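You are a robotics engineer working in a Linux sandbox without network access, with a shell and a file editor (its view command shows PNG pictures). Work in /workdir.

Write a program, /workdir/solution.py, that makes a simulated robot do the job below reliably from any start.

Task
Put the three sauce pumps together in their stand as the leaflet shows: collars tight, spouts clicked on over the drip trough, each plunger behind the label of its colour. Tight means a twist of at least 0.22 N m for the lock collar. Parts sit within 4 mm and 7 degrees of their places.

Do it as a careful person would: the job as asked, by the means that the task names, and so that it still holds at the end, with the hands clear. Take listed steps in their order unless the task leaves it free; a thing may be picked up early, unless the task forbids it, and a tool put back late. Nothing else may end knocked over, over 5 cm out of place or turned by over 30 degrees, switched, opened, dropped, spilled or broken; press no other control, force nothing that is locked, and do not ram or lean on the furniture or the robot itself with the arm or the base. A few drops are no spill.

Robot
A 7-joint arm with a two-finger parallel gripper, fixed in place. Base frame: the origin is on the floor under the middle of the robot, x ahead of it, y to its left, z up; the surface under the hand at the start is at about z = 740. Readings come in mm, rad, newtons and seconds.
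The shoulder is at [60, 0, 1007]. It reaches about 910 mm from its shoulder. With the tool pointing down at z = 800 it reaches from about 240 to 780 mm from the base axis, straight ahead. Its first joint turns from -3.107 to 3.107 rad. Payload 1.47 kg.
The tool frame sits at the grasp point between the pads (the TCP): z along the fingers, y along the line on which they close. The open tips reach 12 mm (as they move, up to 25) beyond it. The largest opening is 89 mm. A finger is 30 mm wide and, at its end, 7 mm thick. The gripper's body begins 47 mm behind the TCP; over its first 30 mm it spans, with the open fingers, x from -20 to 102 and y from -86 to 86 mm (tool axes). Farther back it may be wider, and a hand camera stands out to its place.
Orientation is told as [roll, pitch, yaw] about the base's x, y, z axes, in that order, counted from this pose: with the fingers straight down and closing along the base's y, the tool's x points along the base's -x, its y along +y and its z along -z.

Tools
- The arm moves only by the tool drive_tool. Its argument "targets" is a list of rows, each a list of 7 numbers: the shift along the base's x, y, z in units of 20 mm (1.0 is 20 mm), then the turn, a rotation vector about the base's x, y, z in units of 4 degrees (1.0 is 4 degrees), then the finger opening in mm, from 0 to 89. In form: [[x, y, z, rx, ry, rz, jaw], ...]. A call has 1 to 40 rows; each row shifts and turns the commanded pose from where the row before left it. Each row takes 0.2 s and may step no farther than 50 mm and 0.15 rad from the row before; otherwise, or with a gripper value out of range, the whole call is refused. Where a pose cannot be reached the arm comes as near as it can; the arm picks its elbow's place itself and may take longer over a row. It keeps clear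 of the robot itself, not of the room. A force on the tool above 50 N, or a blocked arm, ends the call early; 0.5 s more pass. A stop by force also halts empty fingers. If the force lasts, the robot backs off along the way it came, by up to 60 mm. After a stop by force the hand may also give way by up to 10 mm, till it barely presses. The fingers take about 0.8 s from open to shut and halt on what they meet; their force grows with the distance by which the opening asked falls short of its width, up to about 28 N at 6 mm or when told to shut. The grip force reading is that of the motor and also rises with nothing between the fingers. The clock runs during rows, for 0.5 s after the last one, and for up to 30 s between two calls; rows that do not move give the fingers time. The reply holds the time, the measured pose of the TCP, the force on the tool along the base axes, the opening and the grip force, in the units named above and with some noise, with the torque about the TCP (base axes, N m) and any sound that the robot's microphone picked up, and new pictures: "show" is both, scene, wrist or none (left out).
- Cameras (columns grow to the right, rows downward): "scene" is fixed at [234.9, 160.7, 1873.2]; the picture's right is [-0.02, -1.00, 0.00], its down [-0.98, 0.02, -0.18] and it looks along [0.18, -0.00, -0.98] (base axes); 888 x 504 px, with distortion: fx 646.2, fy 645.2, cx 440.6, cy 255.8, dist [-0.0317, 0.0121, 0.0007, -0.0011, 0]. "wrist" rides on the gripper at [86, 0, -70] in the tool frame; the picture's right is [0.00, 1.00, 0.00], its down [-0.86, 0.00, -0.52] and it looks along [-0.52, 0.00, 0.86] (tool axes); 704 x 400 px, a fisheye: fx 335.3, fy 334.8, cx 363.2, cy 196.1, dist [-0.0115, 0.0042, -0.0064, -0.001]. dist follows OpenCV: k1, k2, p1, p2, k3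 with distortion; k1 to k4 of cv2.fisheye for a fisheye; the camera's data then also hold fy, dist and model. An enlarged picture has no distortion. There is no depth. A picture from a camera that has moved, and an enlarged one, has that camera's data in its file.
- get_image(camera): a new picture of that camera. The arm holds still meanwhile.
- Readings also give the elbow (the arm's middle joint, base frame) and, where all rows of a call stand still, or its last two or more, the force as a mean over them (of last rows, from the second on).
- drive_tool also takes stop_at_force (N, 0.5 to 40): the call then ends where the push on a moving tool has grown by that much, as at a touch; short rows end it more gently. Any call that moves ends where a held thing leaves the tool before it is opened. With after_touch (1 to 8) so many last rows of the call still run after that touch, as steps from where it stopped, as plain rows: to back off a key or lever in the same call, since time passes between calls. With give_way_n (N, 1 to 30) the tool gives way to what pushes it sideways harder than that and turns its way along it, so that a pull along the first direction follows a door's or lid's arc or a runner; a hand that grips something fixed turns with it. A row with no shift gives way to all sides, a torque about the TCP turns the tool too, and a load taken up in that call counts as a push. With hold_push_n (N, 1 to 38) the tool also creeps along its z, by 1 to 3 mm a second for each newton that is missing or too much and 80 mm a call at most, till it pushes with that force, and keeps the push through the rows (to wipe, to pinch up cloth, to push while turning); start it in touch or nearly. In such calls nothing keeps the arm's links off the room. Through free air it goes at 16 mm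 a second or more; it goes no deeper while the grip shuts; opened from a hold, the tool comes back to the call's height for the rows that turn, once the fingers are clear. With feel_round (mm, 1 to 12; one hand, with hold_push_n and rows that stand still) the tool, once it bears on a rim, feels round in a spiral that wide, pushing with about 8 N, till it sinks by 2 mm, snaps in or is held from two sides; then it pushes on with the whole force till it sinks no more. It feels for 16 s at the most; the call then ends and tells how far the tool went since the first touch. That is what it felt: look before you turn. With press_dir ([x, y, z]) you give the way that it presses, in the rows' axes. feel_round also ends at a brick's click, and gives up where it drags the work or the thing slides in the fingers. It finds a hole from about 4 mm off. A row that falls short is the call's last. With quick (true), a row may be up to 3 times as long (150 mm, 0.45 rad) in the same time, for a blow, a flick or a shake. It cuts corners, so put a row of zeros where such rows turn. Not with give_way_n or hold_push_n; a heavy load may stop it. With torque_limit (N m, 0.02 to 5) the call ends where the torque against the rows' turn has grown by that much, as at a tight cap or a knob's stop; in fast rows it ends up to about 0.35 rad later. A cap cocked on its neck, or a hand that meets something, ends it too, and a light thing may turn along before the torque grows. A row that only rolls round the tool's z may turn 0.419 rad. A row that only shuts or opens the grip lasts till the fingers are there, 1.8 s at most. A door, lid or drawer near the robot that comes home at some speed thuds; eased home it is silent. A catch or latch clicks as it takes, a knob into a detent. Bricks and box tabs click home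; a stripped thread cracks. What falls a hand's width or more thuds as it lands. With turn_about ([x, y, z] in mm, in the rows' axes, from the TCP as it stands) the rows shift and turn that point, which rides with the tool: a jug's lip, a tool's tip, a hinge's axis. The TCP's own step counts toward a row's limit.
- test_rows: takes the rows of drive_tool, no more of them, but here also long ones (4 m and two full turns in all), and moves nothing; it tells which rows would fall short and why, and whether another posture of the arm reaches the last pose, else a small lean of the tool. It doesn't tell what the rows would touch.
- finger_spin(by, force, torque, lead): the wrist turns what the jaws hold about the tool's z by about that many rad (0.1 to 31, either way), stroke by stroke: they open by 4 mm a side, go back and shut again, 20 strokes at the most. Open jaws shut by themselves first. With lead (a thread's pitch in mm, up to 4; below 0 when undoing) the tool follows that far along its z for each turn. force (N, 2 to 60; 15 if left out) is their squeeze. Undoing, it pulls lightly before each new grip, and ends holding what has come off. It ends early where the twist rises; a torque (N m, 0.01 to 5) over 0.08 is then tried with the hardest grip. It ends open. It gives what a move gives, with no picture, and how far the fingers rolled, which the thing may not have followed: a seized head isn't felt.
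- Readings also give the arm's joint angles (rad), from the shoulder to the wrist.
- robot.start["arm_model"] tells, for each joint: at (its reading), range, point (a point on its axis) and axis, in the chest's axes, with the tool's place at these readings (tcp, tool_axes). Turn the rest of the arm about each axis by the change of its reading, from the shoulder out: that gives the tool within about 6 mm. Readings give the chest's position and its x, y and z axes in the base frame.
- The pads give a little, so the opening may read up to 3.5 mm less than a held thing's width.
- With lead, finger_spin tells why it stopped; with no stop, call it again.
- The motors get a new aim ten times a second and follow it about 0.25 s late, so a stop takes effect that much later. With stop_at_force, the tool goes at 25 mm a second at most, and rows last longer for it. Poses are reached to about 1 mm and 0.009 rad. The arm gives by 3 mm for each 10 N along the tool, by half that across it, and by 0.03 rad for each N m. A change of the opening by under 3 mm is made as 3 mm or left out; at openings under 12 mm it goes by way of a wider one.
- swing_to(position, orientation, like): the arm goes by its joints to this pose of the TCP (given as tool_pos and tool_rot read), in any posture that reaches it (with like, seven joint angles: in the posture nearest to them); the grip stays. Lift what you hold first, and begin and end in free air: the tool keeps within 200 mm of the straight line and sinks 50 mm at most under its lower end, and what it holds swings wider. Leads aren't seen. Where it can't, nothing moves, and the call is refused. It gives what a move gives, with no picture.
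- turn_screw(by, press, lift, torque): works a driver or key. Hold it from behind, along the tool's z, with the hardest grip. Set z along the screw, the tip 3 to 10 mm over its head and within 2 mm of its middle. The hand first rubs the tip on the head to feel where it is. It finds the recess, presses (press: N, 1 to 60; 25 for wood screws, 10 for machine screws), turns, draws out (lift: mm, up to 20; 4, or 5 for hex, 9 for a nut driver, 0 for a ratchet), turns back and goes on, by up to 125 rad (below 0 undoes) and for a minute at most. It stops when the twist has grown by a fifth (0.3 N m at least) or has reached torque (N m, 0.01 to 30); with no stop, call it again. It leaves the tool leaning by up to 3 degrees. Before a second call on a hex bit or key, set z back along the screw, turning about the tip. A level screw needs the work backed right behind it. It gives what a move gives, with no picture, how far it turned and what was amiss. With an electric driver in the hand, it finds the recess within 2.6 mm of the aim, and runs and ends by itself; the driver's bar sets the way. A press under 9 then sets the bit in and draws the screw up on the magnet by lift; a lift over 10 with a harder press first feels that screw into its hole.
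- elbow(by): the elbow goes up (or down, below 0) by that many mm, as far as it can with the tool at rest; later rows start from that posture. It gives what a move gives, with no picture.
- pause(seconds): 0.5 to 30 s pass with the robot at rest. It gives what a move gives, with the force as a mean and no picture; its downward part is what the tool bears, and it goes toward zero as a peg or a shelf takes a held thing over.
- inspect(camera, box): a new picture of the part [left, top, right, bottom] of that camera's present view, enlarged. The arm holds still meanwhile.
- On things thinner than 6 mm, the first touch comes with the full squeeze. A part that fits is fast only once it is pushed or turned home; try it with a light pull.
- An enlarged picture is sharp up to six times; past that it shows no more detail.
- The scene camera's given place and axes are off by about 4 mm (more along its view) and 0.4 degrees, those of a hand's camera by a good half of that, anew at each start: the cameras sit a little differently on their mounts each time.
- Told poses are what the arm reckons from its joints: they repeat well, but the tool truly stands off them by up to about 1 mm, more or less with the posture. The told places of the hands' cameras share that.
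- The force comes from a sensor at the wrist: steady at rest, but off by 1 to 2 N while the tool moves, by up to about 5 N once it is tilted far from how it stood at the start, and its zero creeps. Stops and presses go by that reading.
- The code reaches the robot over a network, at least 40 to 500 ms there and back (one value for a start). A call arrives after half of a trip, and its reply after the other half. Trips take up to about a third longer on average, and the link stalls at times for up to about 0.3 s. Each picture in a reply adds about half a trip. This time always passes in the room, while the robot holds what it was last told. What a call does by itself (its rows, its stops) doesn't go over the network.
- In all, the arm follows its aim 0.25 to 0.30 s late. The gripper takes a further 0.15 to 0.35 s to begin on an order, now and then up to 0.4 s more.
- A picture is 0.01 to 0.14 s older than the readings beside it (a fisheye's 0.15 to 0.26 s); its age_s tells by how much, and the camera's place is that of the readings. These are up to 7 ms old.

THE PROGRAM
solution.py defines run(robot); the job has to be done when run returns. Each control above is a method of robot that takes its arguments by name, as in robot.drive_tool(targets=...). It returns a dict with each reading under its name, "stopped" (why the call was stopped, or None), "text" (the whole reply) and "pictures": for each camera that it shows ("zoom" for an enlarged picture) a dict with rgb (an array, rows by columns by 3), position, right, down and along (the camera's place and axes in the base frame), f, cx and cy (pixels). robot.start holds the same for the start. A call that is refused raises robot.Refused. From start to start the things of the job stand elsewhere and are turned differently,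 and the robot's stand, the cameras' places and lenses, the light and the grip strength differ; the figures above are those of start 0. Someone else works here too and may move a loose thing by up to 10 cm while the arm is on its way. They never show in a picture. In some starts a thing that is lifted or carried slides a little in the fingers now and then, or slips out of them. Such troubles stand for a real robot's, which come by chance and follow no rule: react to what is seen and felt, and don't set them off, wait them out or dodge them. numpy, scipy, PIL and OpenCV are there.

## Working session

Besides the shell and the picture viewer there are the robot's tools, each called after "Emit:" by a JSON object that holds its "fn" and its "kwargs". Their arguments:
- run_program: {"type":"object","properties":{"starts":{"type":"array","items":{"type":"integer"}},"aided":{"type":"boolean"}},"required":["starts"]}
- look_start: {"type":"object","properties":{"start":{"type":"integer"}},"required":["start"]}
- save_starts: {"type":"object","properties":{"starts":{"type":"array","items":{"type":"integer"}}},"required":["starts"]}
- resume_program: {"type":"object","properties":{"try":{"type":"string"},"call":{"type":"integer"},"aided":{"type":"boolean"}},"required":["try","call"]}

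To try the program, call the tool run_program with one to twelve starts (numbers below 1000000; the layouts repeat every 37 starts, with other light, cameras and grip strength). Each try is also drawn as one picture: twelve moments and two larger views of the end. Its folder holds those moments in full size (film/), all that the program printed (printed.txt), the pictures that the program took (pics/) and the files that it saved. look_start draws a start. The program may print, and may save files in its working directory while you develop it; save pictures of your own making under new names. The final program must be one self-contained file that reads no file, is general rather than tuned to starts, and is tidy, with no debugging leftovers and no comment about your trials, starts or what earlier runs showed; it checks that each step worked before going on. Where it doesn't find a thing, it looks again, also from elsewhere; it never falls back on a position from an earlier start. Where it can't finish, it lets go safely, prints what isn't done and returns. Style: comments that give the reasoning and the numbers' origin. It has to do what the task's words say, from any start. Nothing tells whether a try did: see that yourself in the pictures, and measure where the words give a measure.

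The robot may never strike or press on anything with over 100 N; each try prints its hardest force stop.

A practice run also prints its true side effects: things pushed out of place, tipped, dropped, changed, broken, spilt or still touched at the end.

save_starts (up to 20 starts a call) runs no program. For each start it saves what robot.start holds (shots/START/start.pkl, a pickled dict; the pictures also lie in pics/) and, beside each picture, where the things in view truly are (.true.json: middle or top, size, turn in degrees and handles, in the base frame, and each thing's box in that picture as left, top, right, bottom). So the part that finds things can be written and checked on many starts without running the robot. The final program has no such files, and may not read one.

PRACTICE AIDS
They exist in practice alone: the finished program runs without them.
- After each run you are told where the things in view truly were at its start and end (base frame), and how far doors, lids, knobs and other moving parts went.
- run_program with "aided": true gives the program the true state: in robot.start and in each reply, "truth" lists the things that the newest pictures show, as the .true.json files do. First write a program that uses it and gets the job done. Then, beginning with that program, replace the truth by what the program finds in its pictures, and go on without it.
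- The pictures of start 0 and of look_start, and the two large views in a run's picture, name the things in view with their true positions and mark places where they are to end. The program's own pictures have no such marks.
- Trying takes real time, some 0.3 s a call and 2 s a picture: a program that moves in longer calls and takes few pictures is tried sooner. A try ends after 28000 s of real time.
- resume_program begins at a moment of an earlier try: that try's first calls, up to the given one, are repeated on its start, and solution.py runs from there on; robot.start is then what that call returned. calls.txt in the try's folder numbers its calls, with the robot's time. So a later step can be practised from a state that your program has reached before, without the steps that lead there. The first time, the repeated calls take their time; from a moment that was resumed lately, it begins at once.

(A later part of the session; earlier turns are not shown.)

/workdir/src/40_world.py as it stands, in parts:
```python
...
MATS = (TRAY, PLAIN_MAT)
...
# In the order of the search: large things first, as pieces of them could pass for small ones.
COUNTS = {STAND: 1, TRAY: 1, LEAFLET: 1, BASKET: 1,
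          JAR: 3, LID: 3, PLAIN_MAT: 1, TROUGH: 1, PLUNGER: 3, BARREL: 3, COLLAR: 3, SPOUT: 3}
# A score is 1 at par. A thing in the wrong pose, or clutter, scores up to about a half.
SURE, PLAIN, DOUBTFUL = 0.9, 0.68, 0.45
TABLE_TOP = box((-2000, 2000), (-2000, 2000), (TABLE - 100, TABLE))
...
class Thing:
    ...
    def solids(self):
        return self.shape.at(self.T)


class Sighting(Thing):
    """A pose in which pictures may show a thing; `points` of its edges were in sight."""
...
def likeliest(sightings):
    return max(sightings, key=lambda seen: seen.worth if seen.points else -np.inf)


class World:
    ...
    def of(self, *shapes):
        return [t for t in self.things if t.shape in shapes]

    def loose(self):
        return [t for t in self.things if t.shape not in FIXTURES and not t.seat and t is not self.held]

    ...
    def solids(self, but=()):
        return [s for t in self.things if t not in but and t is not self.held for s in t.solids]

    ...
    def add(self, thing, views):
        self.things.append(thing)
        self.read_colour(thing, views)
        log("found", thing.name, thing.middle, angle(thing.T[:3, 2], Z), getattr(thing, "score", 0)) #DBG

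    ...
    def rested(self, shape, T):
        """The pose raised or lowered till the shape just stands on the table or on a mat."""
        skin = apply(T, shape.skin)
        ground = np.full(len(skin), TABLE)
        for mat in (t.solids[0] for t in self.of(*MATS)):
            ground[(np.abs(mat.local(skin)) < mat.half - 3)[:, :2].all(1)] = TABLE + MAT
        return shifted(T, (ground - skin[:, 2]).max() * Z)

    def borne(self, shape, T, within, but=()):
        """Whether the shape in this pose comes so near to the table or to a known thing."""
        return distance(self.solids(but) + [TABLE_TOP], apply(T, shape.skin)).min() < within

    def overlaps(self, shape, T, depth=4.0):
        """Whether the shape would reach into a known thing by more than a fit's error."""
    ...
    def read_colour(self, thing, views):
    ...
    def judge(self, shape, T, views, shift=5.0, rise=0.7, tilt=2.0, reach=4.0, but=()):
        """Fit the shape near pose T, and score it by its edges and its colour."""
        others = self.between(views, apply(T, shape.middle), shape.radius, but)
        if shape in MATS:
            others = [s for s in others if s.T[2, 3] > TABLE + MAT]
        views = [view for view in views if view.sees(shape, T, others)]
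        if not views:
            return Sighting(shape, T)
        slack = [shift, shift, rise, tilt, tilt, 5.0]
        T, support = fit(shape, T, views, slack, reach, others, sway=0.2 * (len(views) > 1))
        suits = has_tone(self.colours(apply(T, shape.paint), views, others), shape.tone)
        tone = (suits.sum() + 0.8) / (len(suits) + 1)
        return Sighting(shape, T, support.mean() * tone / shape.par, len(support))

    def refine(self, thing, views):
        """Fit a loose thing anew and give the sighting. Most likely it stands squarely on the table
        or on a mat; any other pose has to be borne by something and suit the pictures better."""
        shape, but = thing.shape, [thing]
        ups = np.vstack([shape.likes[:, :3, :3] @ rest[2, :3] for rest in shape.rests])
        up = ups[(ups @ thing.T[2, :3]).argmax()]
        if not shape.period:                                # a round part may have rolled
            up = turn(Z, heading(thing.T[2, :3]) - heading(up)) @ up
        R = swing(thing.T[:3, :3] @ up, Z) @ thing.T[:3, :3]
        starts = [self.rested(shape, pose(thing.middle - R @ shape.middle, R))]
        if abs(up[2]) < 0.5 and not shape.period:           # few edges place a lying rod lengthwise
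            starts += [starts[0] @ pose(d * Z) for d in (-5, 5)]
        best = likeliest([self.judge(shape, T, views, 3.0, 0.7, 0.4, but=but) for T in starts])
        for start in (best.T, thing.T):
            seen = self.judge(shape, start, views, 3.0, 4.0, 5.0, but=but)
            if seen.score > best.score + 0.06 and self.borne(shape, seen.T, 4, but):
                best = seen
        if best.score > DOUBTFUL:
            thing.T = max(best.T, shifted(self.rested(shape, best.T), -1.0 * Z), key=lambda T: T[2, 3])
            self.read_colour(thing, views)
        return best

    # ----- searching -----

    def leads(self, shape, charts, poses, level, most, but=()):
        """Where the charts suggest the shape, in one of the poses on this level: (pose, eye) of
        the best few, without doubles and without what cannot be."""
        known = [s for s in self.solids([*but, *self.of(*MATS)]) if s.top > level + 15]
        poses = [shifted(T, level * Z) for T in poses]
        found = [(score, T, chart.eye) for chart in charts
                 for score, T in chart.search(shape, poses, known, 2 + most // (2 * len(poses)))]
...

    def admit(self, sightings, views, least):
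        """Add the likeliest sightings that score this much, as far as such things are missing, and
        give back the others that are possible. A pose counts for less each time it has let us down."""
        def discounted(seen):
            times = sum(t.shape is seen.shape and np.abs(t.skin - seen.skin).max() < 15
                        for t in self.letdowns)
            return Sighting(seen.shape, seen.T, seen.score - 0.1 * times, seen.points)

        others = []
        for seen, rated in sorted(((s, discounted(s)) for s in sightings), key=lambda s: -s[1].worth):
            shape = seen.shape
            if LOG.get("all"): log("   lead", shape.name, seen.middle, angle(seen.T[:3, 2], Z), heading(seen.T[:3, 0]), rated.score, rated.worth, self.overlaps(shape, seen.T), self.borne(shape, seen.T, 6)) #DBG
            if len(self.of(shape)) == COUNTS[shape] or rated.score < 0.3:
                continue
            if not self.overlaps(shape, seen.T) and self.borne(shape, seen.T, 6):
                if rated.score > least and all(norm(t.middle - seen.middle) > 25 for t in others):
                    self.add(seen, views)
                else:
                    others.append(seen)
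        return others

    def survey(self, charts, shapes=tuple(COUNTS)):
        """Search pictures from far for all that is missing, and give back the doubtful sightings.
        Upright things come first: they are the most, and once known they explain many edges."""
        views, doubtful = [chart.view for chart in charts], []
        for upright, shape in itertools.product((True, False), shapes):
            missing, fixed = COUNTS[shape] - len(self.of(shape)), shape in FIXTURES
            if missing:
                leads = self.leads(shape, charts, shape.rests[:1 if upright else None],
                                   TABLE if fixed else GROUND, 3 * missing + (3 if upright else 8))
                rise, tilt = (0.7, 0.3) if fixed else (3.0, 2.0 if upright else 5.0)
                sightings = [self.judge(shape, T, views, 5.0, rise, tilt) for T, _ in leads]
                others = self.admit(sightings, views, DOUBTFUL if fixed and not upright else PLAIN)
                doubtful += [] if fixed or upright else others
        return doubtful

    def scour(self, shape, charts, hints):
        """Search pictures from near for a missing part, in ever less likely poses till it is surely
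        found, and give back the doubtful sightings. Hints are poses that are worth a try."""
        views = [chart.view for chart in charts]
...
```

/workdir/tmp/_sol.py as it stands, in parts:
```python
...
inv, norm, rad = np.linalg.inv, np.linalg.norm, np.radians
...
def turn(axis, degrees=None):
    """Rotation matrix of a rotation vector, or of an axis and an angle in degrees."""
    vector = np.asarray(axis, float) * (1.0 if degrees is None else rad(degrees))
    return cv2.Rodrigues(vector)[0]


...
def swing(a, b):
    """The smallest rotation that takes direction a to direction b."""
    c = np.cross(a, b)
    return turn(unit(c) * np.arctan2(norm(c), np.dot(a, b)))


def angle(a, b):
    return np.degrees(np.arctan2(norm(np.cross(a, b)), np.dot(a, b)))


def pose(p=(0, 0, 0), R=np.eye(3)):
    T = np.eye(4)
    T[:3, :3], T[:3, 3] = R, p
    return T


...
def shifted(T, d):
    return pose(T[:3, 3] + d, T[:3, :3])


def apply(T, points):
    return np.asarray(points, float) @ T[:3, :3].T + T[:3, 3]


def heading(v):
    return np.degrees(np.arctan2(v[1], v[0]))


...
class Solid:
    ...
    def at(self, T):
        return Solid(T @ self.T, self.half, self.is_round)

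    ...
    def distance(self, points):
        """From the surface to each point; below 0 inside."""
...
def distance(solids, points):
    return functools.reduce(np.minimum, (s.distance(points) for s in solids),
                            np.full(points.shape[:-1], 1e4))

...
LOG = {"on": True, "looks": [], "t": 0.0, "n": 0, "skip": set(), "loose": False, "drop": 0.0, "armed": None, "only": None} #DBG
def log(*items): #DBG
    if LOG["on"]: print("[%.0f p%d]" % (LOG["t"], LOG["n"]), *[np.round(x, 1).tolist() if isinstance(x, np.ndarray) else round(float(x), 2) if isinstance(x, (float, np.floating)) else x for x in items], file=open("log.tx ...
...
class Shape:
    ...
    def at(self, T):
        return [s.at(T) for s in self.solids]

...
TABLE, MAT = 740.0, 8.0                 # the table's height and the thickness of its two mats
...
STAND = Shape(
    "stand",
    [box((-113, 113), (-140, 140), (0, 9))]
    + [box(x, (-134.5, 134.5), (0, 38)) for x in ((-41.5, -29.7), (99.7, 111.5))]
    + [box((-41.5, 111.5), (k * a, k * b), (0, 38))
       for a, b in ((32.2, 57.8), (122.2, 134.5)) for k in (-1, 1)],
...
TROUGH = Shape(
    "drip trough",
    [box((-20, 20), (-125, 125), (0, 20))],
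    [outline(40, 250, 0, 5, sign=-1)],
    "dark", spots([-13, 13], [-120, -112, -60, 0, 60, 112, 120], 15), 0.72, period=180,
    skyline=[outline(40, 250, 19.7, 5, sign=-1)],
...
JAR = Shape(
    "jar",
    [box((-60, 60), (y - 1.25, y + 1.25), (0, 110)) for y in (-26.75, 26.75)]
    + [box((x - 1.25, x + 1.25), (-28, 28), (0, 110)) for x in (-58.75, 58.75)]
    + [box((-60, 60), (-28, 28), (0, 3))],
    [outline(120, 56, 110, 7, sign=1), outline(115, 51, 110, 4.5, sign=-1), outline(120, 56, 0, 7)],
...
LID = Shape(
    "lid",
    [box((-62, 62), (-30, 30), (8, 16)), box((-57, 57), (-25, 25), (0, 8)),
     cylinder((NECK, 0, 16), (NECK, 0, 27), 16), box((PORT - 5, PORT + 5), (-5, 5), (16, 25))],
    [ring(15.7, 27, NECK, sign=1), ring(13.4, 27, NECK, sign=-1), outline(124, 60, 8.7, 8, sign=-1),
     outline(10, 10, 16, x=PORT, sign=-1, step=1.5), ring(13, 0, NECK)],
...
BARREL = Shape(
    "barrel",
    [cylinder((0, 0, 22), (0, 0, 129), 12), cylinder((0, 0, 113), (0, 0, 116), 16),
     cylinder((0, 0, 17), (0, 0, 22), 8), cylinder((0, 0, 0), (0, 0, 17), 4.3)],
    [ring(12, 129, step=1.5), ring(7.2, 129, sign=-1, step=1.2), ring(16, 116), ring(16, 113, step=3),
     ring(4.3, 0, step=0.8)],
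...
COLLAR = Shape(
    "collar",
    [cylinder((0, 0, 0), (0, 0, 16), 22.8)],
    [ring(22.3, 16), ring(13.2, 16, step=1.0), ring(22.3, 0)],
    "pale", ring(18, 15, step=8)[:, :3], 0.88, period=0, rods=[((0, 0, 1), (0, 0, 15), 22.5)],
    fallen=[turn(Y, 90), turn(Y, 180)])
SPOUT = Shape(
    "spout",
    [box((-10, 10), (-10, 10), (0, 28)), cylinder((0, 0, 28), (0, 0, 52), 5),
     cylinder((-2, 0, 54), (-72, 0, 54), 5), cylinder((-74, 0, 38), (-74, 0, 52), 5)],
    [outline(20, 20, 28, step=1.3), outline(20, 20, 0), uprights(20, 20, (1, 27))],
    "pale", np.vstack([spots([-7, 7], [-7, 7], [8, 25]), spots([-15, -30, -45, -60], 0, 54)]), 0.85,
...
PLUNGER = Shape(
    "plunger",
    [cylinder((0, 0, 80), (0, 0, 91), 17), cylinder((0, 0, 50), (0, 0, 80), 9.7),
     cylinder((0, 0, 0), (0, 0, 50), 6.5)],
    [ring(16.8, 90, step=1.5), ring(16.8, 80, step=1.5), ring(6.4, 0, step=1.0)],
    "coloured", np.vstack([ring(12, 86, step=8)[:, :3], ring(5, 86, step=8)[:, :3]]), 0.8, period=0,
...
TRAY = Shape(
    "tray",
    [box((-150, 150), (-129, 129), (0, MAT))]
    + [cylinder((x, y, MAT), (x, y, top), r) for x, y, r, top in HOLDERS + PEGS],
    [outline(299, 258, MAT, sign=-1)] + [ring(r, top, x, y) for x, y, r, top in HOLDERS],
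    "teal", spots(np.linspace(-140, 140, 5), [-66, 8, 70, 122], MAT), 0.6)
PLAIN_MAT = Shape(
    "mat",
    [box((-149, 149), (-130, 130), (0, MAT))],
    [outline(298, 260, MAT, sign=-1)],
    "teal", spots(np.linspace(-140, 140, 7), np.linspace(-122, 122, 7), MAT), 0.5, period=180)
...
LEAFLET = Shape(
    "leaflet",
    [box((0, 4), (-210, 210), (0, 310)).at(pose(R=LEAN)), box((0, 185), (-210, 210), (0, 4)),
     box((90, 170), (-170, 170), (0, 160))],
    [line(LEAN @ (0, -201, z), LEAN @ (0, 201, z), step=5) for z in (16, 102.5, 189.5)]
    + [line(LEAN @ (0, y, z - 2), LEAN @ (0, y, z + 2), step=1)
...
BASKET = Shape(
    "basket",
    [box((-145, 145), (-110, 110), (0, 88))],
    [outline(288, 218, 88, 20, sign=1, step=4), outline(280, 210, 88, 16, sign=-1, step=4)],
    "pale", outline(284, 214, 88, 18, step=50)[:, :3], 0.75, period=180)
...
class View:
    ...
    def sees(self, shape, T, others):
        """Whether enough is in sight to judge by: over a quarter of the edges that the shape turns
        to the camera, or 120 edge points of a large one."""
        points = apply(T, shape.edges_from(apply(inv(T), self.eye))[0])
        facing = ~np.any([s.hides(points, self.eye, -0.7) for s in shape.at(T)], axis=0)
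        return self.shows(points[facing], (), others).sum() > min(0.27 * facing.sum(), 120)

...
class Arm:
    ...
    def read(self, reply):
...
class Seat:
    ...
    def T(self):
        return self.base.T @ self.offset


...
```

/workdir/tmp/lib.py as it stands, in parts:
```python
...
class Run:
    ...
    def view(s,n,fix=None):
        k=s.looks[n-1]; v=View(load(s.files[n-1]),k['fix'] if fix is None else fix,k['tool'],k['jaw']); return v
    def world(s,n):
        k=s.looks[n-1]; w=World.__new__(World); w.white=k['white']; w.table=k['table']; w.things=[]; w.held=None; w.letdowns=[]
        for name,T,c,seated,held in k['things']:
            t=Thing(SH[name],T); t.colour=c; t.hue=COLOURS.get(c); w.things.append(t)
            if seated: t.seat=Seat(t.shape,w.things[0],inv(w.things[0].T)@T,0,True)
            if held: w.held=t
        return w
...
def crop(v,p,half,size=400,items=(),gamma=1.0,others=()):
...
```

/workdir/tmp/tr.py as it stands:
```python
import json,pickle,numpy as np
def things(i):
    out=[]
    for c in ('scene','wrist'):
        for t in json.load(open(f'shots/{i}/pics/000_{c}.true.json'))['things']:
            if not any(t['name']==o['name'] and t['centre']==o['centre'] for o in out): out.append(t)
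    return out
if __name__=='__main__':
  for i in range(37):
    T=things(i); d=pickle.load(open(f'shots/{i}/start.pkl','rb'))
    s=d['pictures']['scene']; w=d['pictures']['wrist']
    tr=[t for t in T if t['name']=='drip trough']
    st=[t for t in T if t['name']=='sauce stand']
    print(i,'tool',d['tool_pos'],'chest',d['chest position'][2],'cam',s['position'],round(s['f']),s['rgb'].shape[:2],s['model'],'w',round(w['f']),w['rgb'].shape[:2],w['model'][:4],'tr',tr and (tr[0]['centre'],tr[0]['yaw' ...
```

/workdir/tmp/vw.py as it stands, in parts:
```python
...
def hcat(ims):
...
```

View /workdir/tmp/m1.png

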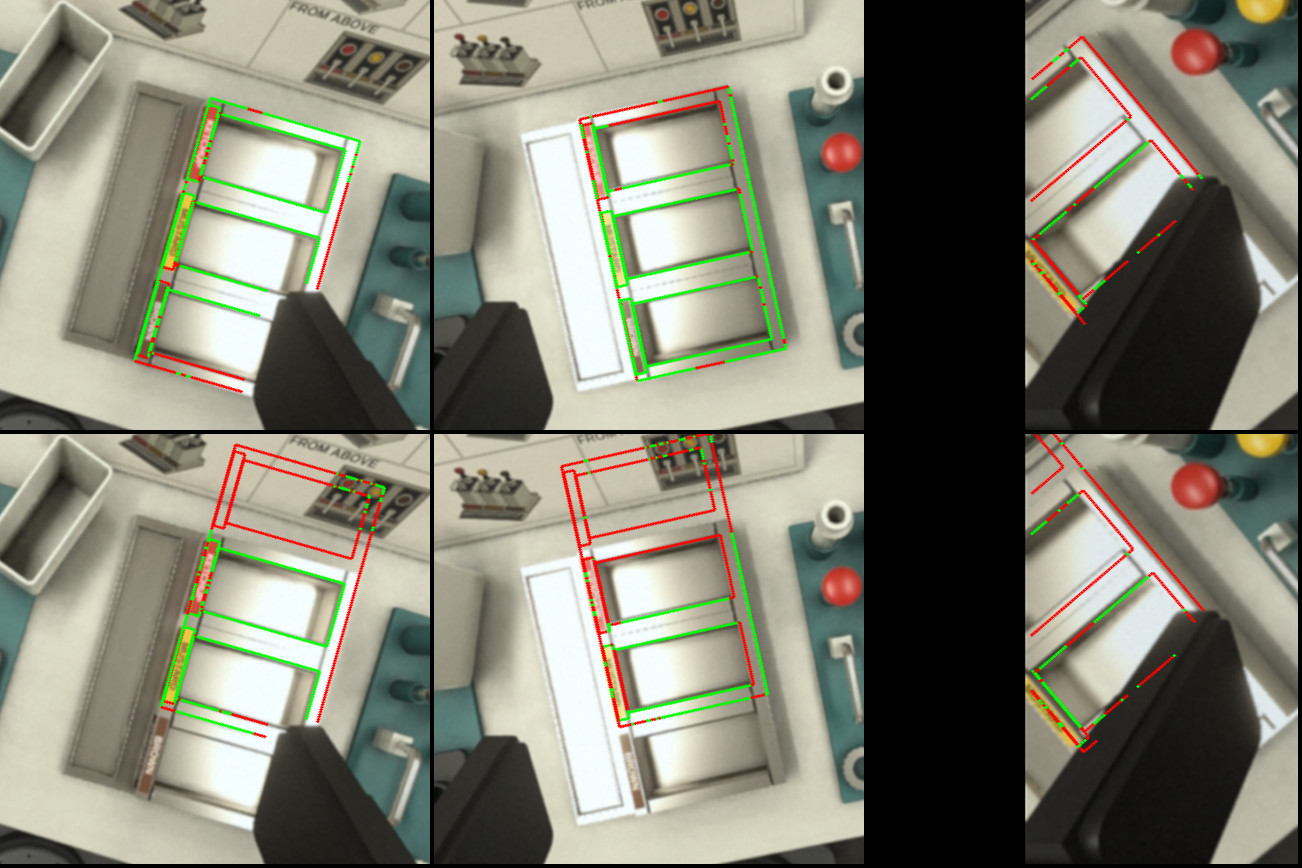

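```bash
cd /workdir && python3 - <<'E'
def sub(f,a,b):
    s=open(f).read(); assert s.count(a)==1,(f,a); open(f,'w').write(s.replace(a,b))
f='src/40_world.py'
sub(f,'''        tone = (suits.sum() + 0.8) / (len(suits) + 1)
''','''        # Glare and print take the colour from a part of the points, and from half of the labels'.
        tone = min((suits.sum() + 0.8) / (len(suits) + 1) / (0.45 if shape is STAND else 0.85), 1.0)
''')
sub(f,'''        """Whether the shape in this pose comes so near to the table or to a known thing."""
        return distance(self.solids(but) + [TABLE_TOP], apply(T, shape.skin)).min() < within
''','''        """Whether the shape in this pose comes so near to a known thing, or to the table or a mat
        that is yet to be found."""
        ground = TABLE_TOP.at(pose(Z * MAT * (len(self.of(*MATS)) < 2)))
        return distance(self.solids(but) + [ground], apply(T, shape.skin)).min() < within
''')
s=open(f).read()
a=s.index('    def admit(self'); b=s.index('    def survey(self')
s=s[:a]+'''    def admit(self, sightings, views, least):
        """Add the best sightings that score this much, as far as such things are missing, and give
        back the others that are possible. A pose counts for less each time it has let us down."""
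        def discounted(seen):
            times = sum(t.shape is seen.shape and np.abs(t.skin - seen.skin).max() < 15
                        for t in self.letdowns)
            return Sighting(seen.shape, seen.T, seen.score - 0.1 * times, seen.points)

        scores, others = {}, []
        for seen, rated in sorted(((s, discounted(s)) for s in sightings), key=lambda s: -s[1].worth):
            shape = seen.shape
            if LOG.get("all"): log("   lead", shape.name, seen.middle, angle(seen.T[:3, 2], Z), heading(seen.T[:3, 0]), rated.score, rated.worth, self.overlaps(shape, seen.T), self.borne(shape, seen.T, 6)) #DBG
            rivalled = any(norm(t.middle - seen.middle) < 0.6 * shape.radius for t in scores)
            if rated.score > 0.3 and not rivalled and not self.overlaps(shape, seen.T):
                if self.borne(shape, seen.T, 6):
                    scores[seen] = rated.score
        # A few edge points can suit by chance.
        for seen in sorted(scores, key=lambda seen: 1.5 / np.sqrt(seen.points) - scores[seen]):
            if len(self.of(seen.shape)) < COUNTS[seen.shape] and not self.overlaps(seen.shape, seen.T):
                self.add(seen, views) if scores[seen] > least else others.append(seen)
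        return others

'''+s[b:]
open(f,'w').write(s)
sub(f,'''        views, doubtful = [chart.view for chart in charts], []
        for upright''','''        views, known, doubtful = [chart.view for chart in charts], list(self.things), []
        for upright''')
sub(f,'''                doubtful += [] if fixed or upright else others
        return doubtful
''','''                doubtful += [] if fixed or upright else others
        for thing in self.loose():
            if thing not in known:                          # now that the mats tell its height
                self.refine(thing, views)
        return doubtful
''')
E
(python3 tmp/d2.py 013_start37 013_start40 013_start41 013_start56 013_start59 013_start83 > tmp/o1.txt 2>&1 &) ; python3 tmp/d2.py 012_start1 012_start16 012_start19 012_start22 012_start3 012_start4; sleep 5; cat tmp/o1.txt
```

```text
012_start1 33s {} [] [-0.49  0.78 -0.1 ] ['red', 'yellow', 'brown'] fix [-0.51 -0.96 -0.06] [1.29, 1.27, 1.17, 1.04, 1.14, 1.09, 1.69, 1.26, 0.99, 0.87, 1.05, 0.83]
012_start16 42s {} ['drip trough [-1. -4. -0.] 0'] [-0.71 -1.25 -0.13] ['red', 'yellow', 'brown'] fix [-2.98 -1.48 -1.32] [1.24, 1.09, 0.97, 1.01, 1.01, 0.9, 1.76, 1.17, 1.02, 0.88, 1.07, 0.86]
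012_start19 34s {} ['lid [-1.  1.  6.] -0'] [-1.24  1.35 -0.13] ['red', 'yellow', 'brown'] fix [ 1.93 -1.27 -3.64] [1.23, 1.12, 0.92, 1.02, 1.06, 0.89, 1.2, 1.02, 1.01, 0.9, 1.04, 0.82]
012_start22 36s {} ['jar [ 2.  4. -1.] 0', 'lid [-1.  2.  6.] 0', 'drip trough [-4.  4. -1.] 0'] [-1.02  1.49 -0.04] ['red', 'yellow', 'brown'] fix [-1.77 -2.76  2.91] [1.3, 1.17, 0.96, 1.01, 1.09, 0.89, 1.45, 1.18, 1.02, 0.9, 1.0, 0.8]
012_start3 38s {} ['lid [1. 2. 7.] 0', 'red plunger [-3.  4.  0.] 0'] [-0.46  1.8   0.22] ['red', 'yellow', 'brown'] fix [-1.8  -1.6  -0.08] [1.22, 1.07, 1.12, 1.09, 1.03, 0.84, 1.71, 0.76, 0.87, 1.04, 0.8, 1.05]
012_start4 30s {} ['lid [ 1. -1.  6.] -0', 'yellow plunger [ 1. -1.  6.] 0'] [ 0.98 -1.22  0.  ] ['red', 'yellow', 'brown'] fix [ 0.64 -1.03  6.55] [0.95, 1.19, 0.91, 1.2, 1.06, 0.78, 1.64, 1.19, 0.9, 0.86, 1.0, 0.8]
013_start37 37s {} ['spout [-0. -1.  4.] 1'] [-0.9  -1.48  0.13] ['red', 'yellow', 'brown'] fix [-1.67 -0.51  3.54] [1.12, 1.01, 1.07, 1.17, 0.94, 0.85, 1.85, 1.15, 0.95, 0.83, 0.99, 0.78]
013_start40 25s {'plunger': 2} ['red plunger MISSING', 'drip trough [-4.  3.  0.] 0'] [-1.62  1.59  0.27] ['red', 'yellow', 'brown'] fix [ 1.96 -0.12  3.26] [1.12, 0.99, 1.05, 1.16, 0.89, 0.72, 1.51, 1.03, 0.83, 0.76, 0.95, 0.78]
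013_start41 37s {} ['drip trough [  39. -158.   -8.] 0'] [-0.58 -2.15 -0.27] ['red', 'yellow', 'brown'] fix [-0.35  2.67  0.09] [1.27, 1.22, 0.89, 1.0, 0.99, 1.68, 0.81, 1.04, 0.96, 0.92, 0.8, 0.49]
013_start56 23s {} [] [ 0.31 -1.1  -0.03] ['red', 'yellow', 'brown'] fix [ 0.37 -1.86  0.44] [1.23, 0.94, 0.91, 1.12, 0.97, 0.91, 1.63, 0.95, 0.95, 0.93, 1.02, 0.82]
013_start59 26s {} ['jar [-1.  5. -1.] 0', 'jar [-3.  2. -1.] 0'] [-1.36  1.73  0.09] ['red', 'yellow', 'brown'] fix [0.89 0.31 6.81] [1.15, 1.03, 1.17, 1.04, 1.13, 0.88, 1.45, 1.1, 0.93, 0.88, 1.04, 0.82]
013_start83 36s {} [] [-0.64 -1.67  0.34] ['red', 'yellow', 'brown'] fix [-2.41 -0.13  3.38] [1.24, 0.99, 1.1, 1.1, 1.14, 0.92, 1.44, 0.91, 0.92, 0.95, 0.89, 0.77]
```

```bash
cd /workdir && (python3 tmp/d2.py 013_start41 > tmp/o1.txt 2>&1 &); python3 tmp/d2.py 013_start40 > tmp/o2.txt; sleep 12; grep -E "trough" tmp/o1.txt | cut -c1-130 | head -12; grep -E "plunger" tmp/o2.txt | cut -c1-130 | head -12; python3 -c "
import sys; sys.path.insert(0,'tmp')
from tr import things
print([(t['name'],t['centre'],t['tilt']) for t in things(3) if 'plunger' in t['name']],[(t['name'],t['centre'],t['tilt']) for t in things(4) if 'trough' in t['name']])"
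```

```text
[0 p0]    lead drip trough [755.0, -52.5, 747.4] 0.58 134.86 0.81 13.87 False True
[0 p0]    lead drip trough [781.5, -24.4, 751.8] 0.43 134.97 0.79 13.27 False True
[0 p0]    lead drip trough [718.1, 103.7, 748.6] 2.28 134.67 0.81 9.59 True True
[0 p0]    lead drip trough [656.0, 42.8, 753.8] 0.41 134.92 0.71 8.91 False True
[0 p0]    lead drip trough [692.3, 78.8, 757.6] 2.69 134.41 0.67 8.22 False True
[0 p0]    lead drip trough [931.3, -23.1, 753.7] 2.67 45.32 0.48 4.04 False True
[0 p0] found drip trough [755.0, -52.5, 747.4] 0.58 0.81
[0 p0]    lead plunger [560.2, 215.7, 798.4] 1.52 -0.01 1.08 14.77 False True
[0 p0]    lead plunger [558.4, 217.3, 795.6] 0.93 -0.01 0.85 10.26 False True
[0 p0]    lead plunger [603.7, 172.9, 791.7] 1.48 0.03 0.83 9.41 False True
[0 p0]    lead plunger [-186.6, 900.2, 789.5] 0.87 -0.0 0.42 1.69 False True
[0 p0]    lead plunger [147.7, 860.2, 788.0] 0.99 -0.0 0.37 0.91 False True
[0 p0]    lead plunger [105.4, 866.4, 789.0] 1.5 -0.01 0.36 0.81 False True
[0 p0]    lead plunger [463.1, 257.9, 789.3] 0.37 -0.0 0.33 0.48 False True
[0 p0]    lead plunger [86.4, 893.4, 790.5] 2.33 -0.11 0.34 0.47 False True
[0 p0]    lead plunger [129.6, 834.9, 789.9] 1.14 -0.01 0.33 0.37 False True
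[0 p0]    lead plunger [83.8, 824.8, 791.1] 3.33 -0.07 0.32 0.31 False True
[0 p0]    lead plunger [57.4, 866.5, 788.8] 0.82 0.01 0.32 0.27 False True
[0 p0]    lead plunger [98.3, 825.8, 788.9] 1.17 0.0 0.24 -0.86 False True
[('red plunger', [430.0, 240.0, 752.0], 82), ('yellow plunger', [561.0, 214.0, 794.0], 0), ('brown plunger', [605.0, 171.0, 794.0], 0)] [('drip trough', [716.0, 105.0, 758.0], 0)]
```

```bash
cd /workdir && python3 - <<'E'
def sub(f,a,b):
    s=open(f).read(); assert s.count(a)==1,(f,a); open(f,'w').write(s.replace(a,b))
f='src/40_world.py'
s=open(f).read()
a=s.index('    def refine(self'); b=s.index('    # ----- searching')
s=s[:a]+'''    def sight(self, shape, T, views, shift, but=()):
        """Fit a loose part near pose T. Most likely it stands squarely on the table or on a mat;
        any other pose has to be borne by something and suit the pictures better."""
        ups = np.vstack([shape.likes[:, :3, :3] @ rest[2, :3] for rest in shape.rests])
        up = ups[(ups @ T[2, :3]).argmax()]
        if not shape.period:                                # a round part may have rolled
            up = turn(Z, heading(T[2, :3]) - heading(up)) @ up
        R = swing(T[:3, :3] @ up, Z) @ T[:3, :3]
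        starts = [self.rested(shape, pose(apply(T, shape.middle) - R @ shape.middle, R))]
        if abs(up[2]) < 0.5 and not shape.period:           # few edges place a lying rod lengthwise
            starts += [starts[0] @ pose(d * Z) for d in (-5, 5)]
        best = likeliest([self.judge(shape, start, views, shift, 0.7, 0.4, but=but) for start in starts])
        for start in (best.T, T) if best.score > 0.25 or but else ():
            seen = self.judge(shape, start, views, shift, 4.0, 5.0, but=but)
            lowest = self.rested(shape, seen.T)
            if seen.score > best.score + 0.06 and lowest[2, 3] < seen.T[2, 3] + 3:
                best = seen if self.borne(shape, seen.T, 4, but) else best
        return best

    def refine(self, thing, views):
        """Fit a loose thing anew, and give the sighting."""
        seen = self.sight(thing.shape, thing.T, views, 3.0, [thing])
        if seen.score > DOUBTFUL:
            thing.T = max(seen.T, shifted(self.rested(thing.shape, seen.T), -1.0 * Z), key=lambda T: T[2, 3])
            self.read_colour(thing, views)
        return seen

'''+s[b:]
open(f,'w').write(s)
sub(f,'''                rise, tilt = (0.7, 0.3) if fixed else (3.0, 2.0 if upright else 5.0)
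                sightings = [self.judge(shape, T, views, 5.0, rise, tilt) for T, _ in leads]
''','''                sightings = [self.judge(shape, T, views, 5.0, 0.7, 0.3) if fixed
                             else self.sight(shape, T, views, 5.0) for T, _ in leads]
''')
sub(f,'''        for thing in self.loose():
            if thing not in known:                          # now that the mats tell its height
                self.refine(thing, views)
''','')
sub(f,'''views, known, doubtful = [chart.view for chart in charts], list(self.things), []''','''views, doubtful = [chart.view for chart in charts], []''')
sub(f,'''COUNTS = {STAND: 1, TRAY: 1, LEAFLET: 1, BASKET: 1,
          JAR: 3, LID: 3, PLAIN_MAT: 1, TROUGH: 1, PLUNGER: 3, BARREL: 3, COLLAR: 3, SPOUT: 3}''','''COUNTS = {STAND: 1, TRAY: 1, PLAIN_MAT: 1, LEAFLET: 1, BASKET: 1,
          JAR: 3, LID: 3, TROUGH: 1, PLUNGER: 3, BARREL: 3, COLLAR: 3, SPOUT: 3}''')
E
(python3 tmp/d2.py 013_start37 013_start40 013_start41 013_start56 013_start59 013_start83 > tmp/o1.txt 2>&1 &) ; python3 tmp/d2.py 012_start1 012_start16 012_start19 012_start22 012_start3 012_start4; sleep 5; cat tmp/o1.txt;  python3 tmp/d2.py 013_start40 | grep plunger | tail -n +4 | cut -c1-120 | sort -k12 -n -r | awk '$5<600 || 1' | tail -30
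```

```text
012_start1 37s {} ['jar [2. 5. 0.] 0'] [-0.52  0.78  0.1 ] ['red', 'yellow', 'brown'] fix [-0.51 -0.96 -0.06] [1.29, 1.27, 0.74, 1.17, 1.04, 0.79, 1.07, 1.27, 0.98, 0.88, 1.03, 0.75]
012_start16 42s {} ['drip trough [-2. -3. -0.] 0'] [-0.7  -1.39  0.31] ['red', 'yellow', 'brown'] fix [-2.98 -1.48 -1.32] [1.24, 1.09, 0.86, 0.97, 1.01, 1.04, 0.89, 1.16, 1.03, 0.88, 1.05, 0.76]
012_start19 42s {} ['jar [-3.  2. -7.] 0', 'jar [-1.  1. -6.] 0', 'jar [-2.  1. -6.] 0', 'lid [-1.  1.  5.] -0', 'lid [-0.  2.  4.] -0', 'lid [-1.  2.  4.] -0'] [-1.18  1.36 -0.12] ['red', 'yellow', 'brown'] fix [ 1.93 -1.27 -3.64] [1.23, 1.12, 0.92, 1.02, 1.01, 0.89, 1.03, 1.05, 0.9, 1.02, 0.8, 1.2]
012_start22 40s {} ['jar [   9. -140.    1.] 0', 'lid [-1.  2.  6.] 0', 'drip trough [-4.  4. -1.] 0'] [-0.98  1.39  0.03] ['red', 'yellow', 'brown'] fix [-1.77 -2.76  2.91] [1.3, 1.17, 0.73, 0.96, 1.01, 0.9, 0.92, 1.15, 0.98, 0.88, 0.99, 0.8]
012_start3 40s {} ['jar [-0.  3. -7.] 0', 'jar [ 0.  2. -6.] 0', 'lid [1. 2. 6.] 0', 'lid [1. 2. 4.] 0', 'red plunger [-4.  3. -0.] 0'] [-0.13  1.92  0.11] ['red', 'yellow', 'brown'] fix [-1.8  -1.6  -0.08] [1.22, 1.07, 1.12, 1.09, 1.01, 0.85, 0.96, 0.71, 0.86, 1.01, 0.75, 1.58]
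012_start4 31s {} ['lid [ 1. -1.  6.] -0', 'yellow plunger [ 2. -1.  6.] 0'] [ 0.8  -1.2   0.07] ['red', 'yellow', 'brown'] fix [ 0.64 -1.03  6.55] [0.95, 1.19, 0.72, 0.91, 1.2, 1.07, 0.76, 1.1, 0.9, 0.85, 0.99, 0.74]
013_start37 42s {} ['lid [-1. -2.  6.] 0', 'spout [-0. -2.  4.] 1'] [-0.97 -1.48  0.13] ['red', 'yellow', 'brown'] fix [-1.67 -0.51  3.54] [1.12, 1.01, 0.95, 1.07, 1.17, 0.94, 0.8, 1.13, 1.03, 0.83, 0.96, 0.7]
013_start40 31s {} ['jar [-3.  4. -7.] 0', 'jar [-3.  3. -7.] 0', 'jar [-2.  2. -7.] 0', 'lid [-1.  1.  5.] 0', 'lid [-0.  1.  4.] 0', 'red plunger [-4.  1. -1.] 0', 'drip trough [-4.  2.  0.] 0'] [-1.58  1.47  0.25] ['red', 'yellow', 'brown'] fix [ 1.96 -0.12  3.26] [1.12, 0.99, 1.05, 1.16, 0.84, 0.73, 0.95, 0.7, 0.76, 0.94, 0.73, 1.47]
013_start41 40s {} ['drip trough [-1. -4. -0.] 0'] [-0.7  -2.18 -0.15] ['red', 'yellow', 'brown'] fix [-0.35  2.67  0.09] [1.27, 1.22, 0.77, 0.89, 1.05, 0.95, 1.0, 1.04, 0.95, 1.04, 0.69, 0.46]
013_start56 29s {} ['jar [-3.  1. -7.] 0', 'jar [-2. -0. -7.] 0', 'jar [-1. -1. -6.] 0', 'lid [ 1. -1.  4.] -0', 'drip trough [-26. -24.   0.] 0'] [ 0.3  -1.38  0.06] ['red', 'yellow', 'brown'] fix [ 0.37 -1.86  0.44] [1.23, 0.94, 0.91, 1.12, 0.96, 0.91, 1.01, 0.96, 0.93, 1.01, 0.74, 1.63]
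013_start59 25s {} ['jar [ 1. 10. -6.] 0', 'jar [-3.  2. -2.] 0', 'jar [-2.  2. -6.] 0', 'lid [-0.  1.  5.] -0', 'lid [-1.  2.  4.] 0', 'drip trough [-4.  1. -0.] 0'] [-1.35  1.51  0.1 ] ['red', 'yellow', 'brown'] fix [0.89 0.31 6.81] [1.15, 1.03, 1.17, 1.04, 0.88, 0.89, 1.03, 0.96, 0.87, 1.01, 0.73, 1.61]
013_start83 40s {} ['jar [-1. -3. -4.] 0', 'jar [-1. -1. -6.] 0', 'jar [-0. -2. -6.] 0', 'lid [-1. -1.  4.] 0', 'drip trough [-1. -4. -0.] 0'] [-0.59 -1.81  0.11] ['red', 'yellow', 'brown'] fix [-2.41 -0.13  3.38] [1.24, 0.99, 1.1, 1.1, 1.1, 0.92, 0.89, 1.01, 0.95, 0.89, 0.77, 1.44]
[0 p0] found yellow plunger [559.3, 215.7, 794.6] 0.17 1.04
[0 p0] found red plunger [425.9, 240.9, 751.4] 82.08 0.7
[0 p0] found brown plunger [603.2, 171.9, 793.8] 0.05 0.86
[0 p0]    lead plunger [98.2, 826.8, 785.5] 0.05 0.0 0.23 -1.0 False True
[0 p0]    lead plunger [83.8, 826.7, 789.2] 4.21 -0.05 0.33 0.35 False True
[0 p0]    lead plunger [83.6, 890.3, 785.5] 0.06 -0.01 0.35 0.59 False True
[0 p0]    lead plunger [59.2, 867.9, 789.3] 5.3 -0.09 0.37 1.0 False True
[0 p0]    lead plunger [492.1, 282.0, 759.6] 82.71 -155.37 0.48 3.56 False True
[0 p0]    lead plunger [474.6, 299.8, 752.3] 82.98 -134.12 0.69 6.43 True True
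[0 p0]    lead plunger [469.3, 295.5, 753.0] 82.41 -112.78 0.5 2.73 True True
[0 p0]    lead plunger [463.3, 257.5, 785.6] 0.11 0.0 0.33 0.51 False True
[0 p0]    lead plunger [435.7, 228.3, 761.0] 82.54 61.31 0.48 3.13 False True
[0 p0]    lead plunger [435.4, 228.1, 758.9] 82.56 61.35 0.48 3.04 False True
[0 p0]    lead plunger [425.9, 240.9, 751.4] 82.08 38.55 0.7 6.5 False True
[0 p0]    lead plunger [425.9, 240.7, 751.4] 82.11 38.51 0.68 6.29 False True
[0 p0]    lead plunger [166.9, 954.5, 752.4] 82.53 -141.55 0.44 1.53 False True
[0 p0]    lead plunger [145.7, 864.4, 783.6] 4.39 -0.04 0.42 1.77 False True
[0 p0]    lead plunger [129.6, 836.9, 785.6] 0.09 -0.0 0.31 0.13 False True
[0 p0]    lead plunger [129.6, 836.9, 785.6] 0.09 -0.0 0.31 0.13 False True
[0 p0]    lead plunger [113.9, 874.0, 753.0] 82.47 34.69 0.45 2.12 False True
[0 p0]    lead plunger [107.3, 910.9, 752.3] 82.61 29.75 0.42 1.62 False True
[0 p0]    lead plunger [104.0, 868.8, 785.5] 0.44 0.05 0.35 0.74 False True
[0 p0]    lead plunger [-185.1, 899.1, 785.5] 0.06 -0.0 0.41 1.47 False True
013_start40 27s {} ['jar [-3.  4. -7.] 0', 'jar [-3.  3. -7.] 0', 'jar [-2.  2. -7.] 0', 'lid [-1.  1.  5.] 0', 'lid [-0
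```

```bash
cd /workdir && python3 - <<'E'
def sub(f,a,b):
    s=open(f).read(); assert s.count(a)==1,(f,a); open(f,'w').write(s.replace(a,b))
f='src/40_world.py'
sub(f,'''                others = self.admit(sightings, views, DOUBTFUL if fixed and not upright else PLAIN)
''','''                # Nothing else looks like a mat, however much of it is covered.
                lenient = shape in MATS or (fixed and not upright)
                others = self.admit(sightings, views, DOUBTFUL if lenient else PLAIN)
''')
E
(python3 tmp/d2.py 013_start56 > tmp/o1.txt 2>&1 &); python3 tmp/d2.py 012_start22 > tmp/o2.txt; grep -E "trough| mat" tmp/o1.txt | cut -c1-130 | head -14; grep -E "jar| mat" tmp/o2.txt | cut -c1-130 | head -24; python3 -c "
import sys; sys.path.insert(0,'tmp')
from tr import things
print([(t['name'],t['centre'],t['tilt']) for t in things(22) if 'jar' in t['name']],[(t['name'],t['centre'],t['tilt']) for t in things(19) if 'trough' in t['name']])"
```

```text
[0 p0]    lead drip trough [583.8, 45.1, 758.1] 0.04 135.04 1.01 10.43 False True
[0 p0]    lead drip trough [608.4, 67.2, 757.8] 0.06 134.95 0.92 9.39 False True
[0 p0]    lead drip trough [671.6, -64.4, 749.9] 0.24 135.08 0.73 9.14 False True
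[0 p0]    lead drip trough [656.0, -79.9, 750.0] 0.1 135.09 0.68 8.16 False True
[0 p0]    lead drip trough [500.6, -41.5, 759.1] 3.75 135.12 0.73 6.74 False True
[0 p0]    lead drip trough [598.9, -128.8, 750.1] 0.11 131.32 0.29 -0.13 False True
[0 p0] found drip trough [583.8, 45.1, 758.1] 0.04 1.01
[0 p0]    lead mat [102.4, 556.9, 744.9] 0.28 45.98 1.63 32.25 False True
[0 p0]    lead mat [102.6, 556.4, 745.1] 0.29 45.93 1.65 31.23 False True
[0 p0]    lead mat [68.8, 523.6, 743.9] 0.21 45.93 0.96 14.1 False True
[0 p0]    lead mat [56.4, 601.1, 744.8] 0.28 45.99 0.15 -2.9 False True
[0 p0] found mat [102.4, 556.9, 744.9] 0.28 1.63
013_start56 30s {} ['jar [-3.  1. -7.] 0', 'jar [-2. -0. -7.] 0', 'jar [-1. -1. -6.] 0', 'lid [ 1. -1.  4.] -0', 'drip trough [-26
[0 p0]    lead mat [93.9, 556.1, 744.7] 0.14 46.05 0.73 12.32 False True
[0 p0] found mat [93.9, 556.1, 744.7] 0.14 0.73
[0 p0]    lead jar [207.5, 549.4, 802.1] 0.05 46.05 1.21 22.82 False True
[0 p0]    lead jar [143.6, 610.9, 802.2] 0.22 45.94 1.08 19.48 False True
[0 p0]    lead jar [165.3, 589.8, 802.3] 5.1 45.94 0.76 11.91 False True
[0 p0]    lead jar [217.6, 560.1, 802.6] 0.04 46.03 0.76 11.0 False True
[0 p0]    lead jar [182.5, 573.6, 803.2] 0.11 46.02 0.7 9.94 False True
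[0 p0]    lead jar [139.4, 754.0, 802.8] 0.25 172.72 0.66 8.94 False True
[0 p0]    lead jar [229.4, 572.4, 802.8] 0.11 45.94 0.66 8.75 False True
[0 p0]    lead jar [424.3, 310.4, 794.8] 0.17 37.02 0.54 5.84 False True
[0 p0]    lead jar [207.8, 503.9, 802.8] 0.18 135.17 0.48 4.79 True True
[0 p0]    lead jar [221.9, 535.4, 802.7] 0.24 45.67 0.44 3.86 False True
[0 p0]    lead jar [306.5, 463.2, 794.4] 0.24 37.59 0.46 3.68 False True
[0 p0]    lead jar [586.5, 38.9, 803.1] 0.21 44.9 0.28 -0.47 False True
[0 p0] found jar [207.5, 549.4, 802.1] 0.05 1.21
[0 p0] found jar [143.6, 610.9, 802.2] 0.22 1.08
[0 p0]    lead jar [438.0, 301.6, 768.0] 89.93 45.01 1.01 13.58 True True
[0 p0]    lead jar [138.1, 754.0, 802.8] 179.87 172.58 0.78 9.33 False True
[0 p0]    lead jar [305.9, 458.9, 794.2] 179.7 37.44 0.9 9.23 False True
[0 p0]    lead jar [139.4, 754.0, 802.8] 0.25 172.72 0.66 8.94 False True
[0 p0]    lead jar [284.8, 479.5, 768.0] 90.07 -133.92 0.73 7.3 False True
[0 p0]    lead jar [766.5, -22.5, 794.6] 179.8 136.18 0.69 7.18 False True
[0 p0]    lead jar [136.7, 754.0, 807.6] 89.5 -37.34 0.53 5.89 False True
[0 p0]    lead jar [136.0, 753.2, 807.8] 90.34 -34.06 0.51 5.22 False True
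[('sauce jar', [135.0, 751.0, 801.0], 6), ('sauce jar', [145.0, 609.0, 803.0], 0), ('sauce jar', [208.0, 548.0, 803.0], 0)] [('drip trough', [610.0, 69.0, 758.0], 0)]
```

```bash
cd /workdir && cat > tmp/a.py <<'E'
from d2 import *
S.LOG['on']=False
r=Run('013_start56'); fix=r.looks[11]['fix']; w=r.world(12); tr=w.of(TROUGH)[0]
ims=[]
for p in ((583.8,45.1),(608.4,67.2)):
    T=pose((*p,748),turn(Z,135))
    vs=[v for v in [r.view(i,fix) for i in range(1,6)] if v.sees(TROUGH,T,[])]
    s=w.judge(TROUGH,T,vs,5,.7,.4,but=[tr]); print(s.score,s.points,len(vs))
    ims+=[crop(v,(600,60,760),180,400,[(TROUGH,s.T)]) for v in vs[-2:]]
r=Run('013_start83'); w=r.world(12); tr=w.of(TROUGH)[0]
for d in (0,8,16,35):
    s=w.judge(TROUGH,tr.T@pose(d*Y),[r.view(11),r.view(12)],3,.7,.4,but=[tr]); print(d,s.score,s.points,(inv(tr.T)@s.T)[:3,3])
cv2.imwrite('tmp/m1.png',hcat(ims))
E
python3 tmp/a.py
```

```text
0.9969082315200725 213 4
1.0304913998931866 299 4
0 1.0532341669157972 1091 [ 0.11 -0.    0.26]
8 1.001477700059309 1128 [0.11 8.   0.22]
16 0.9660875318175244 1167 [ 0.11 16.07  0.23]
35 0.891730575119511 1240 [ 0.09 32.34  0.18]
```

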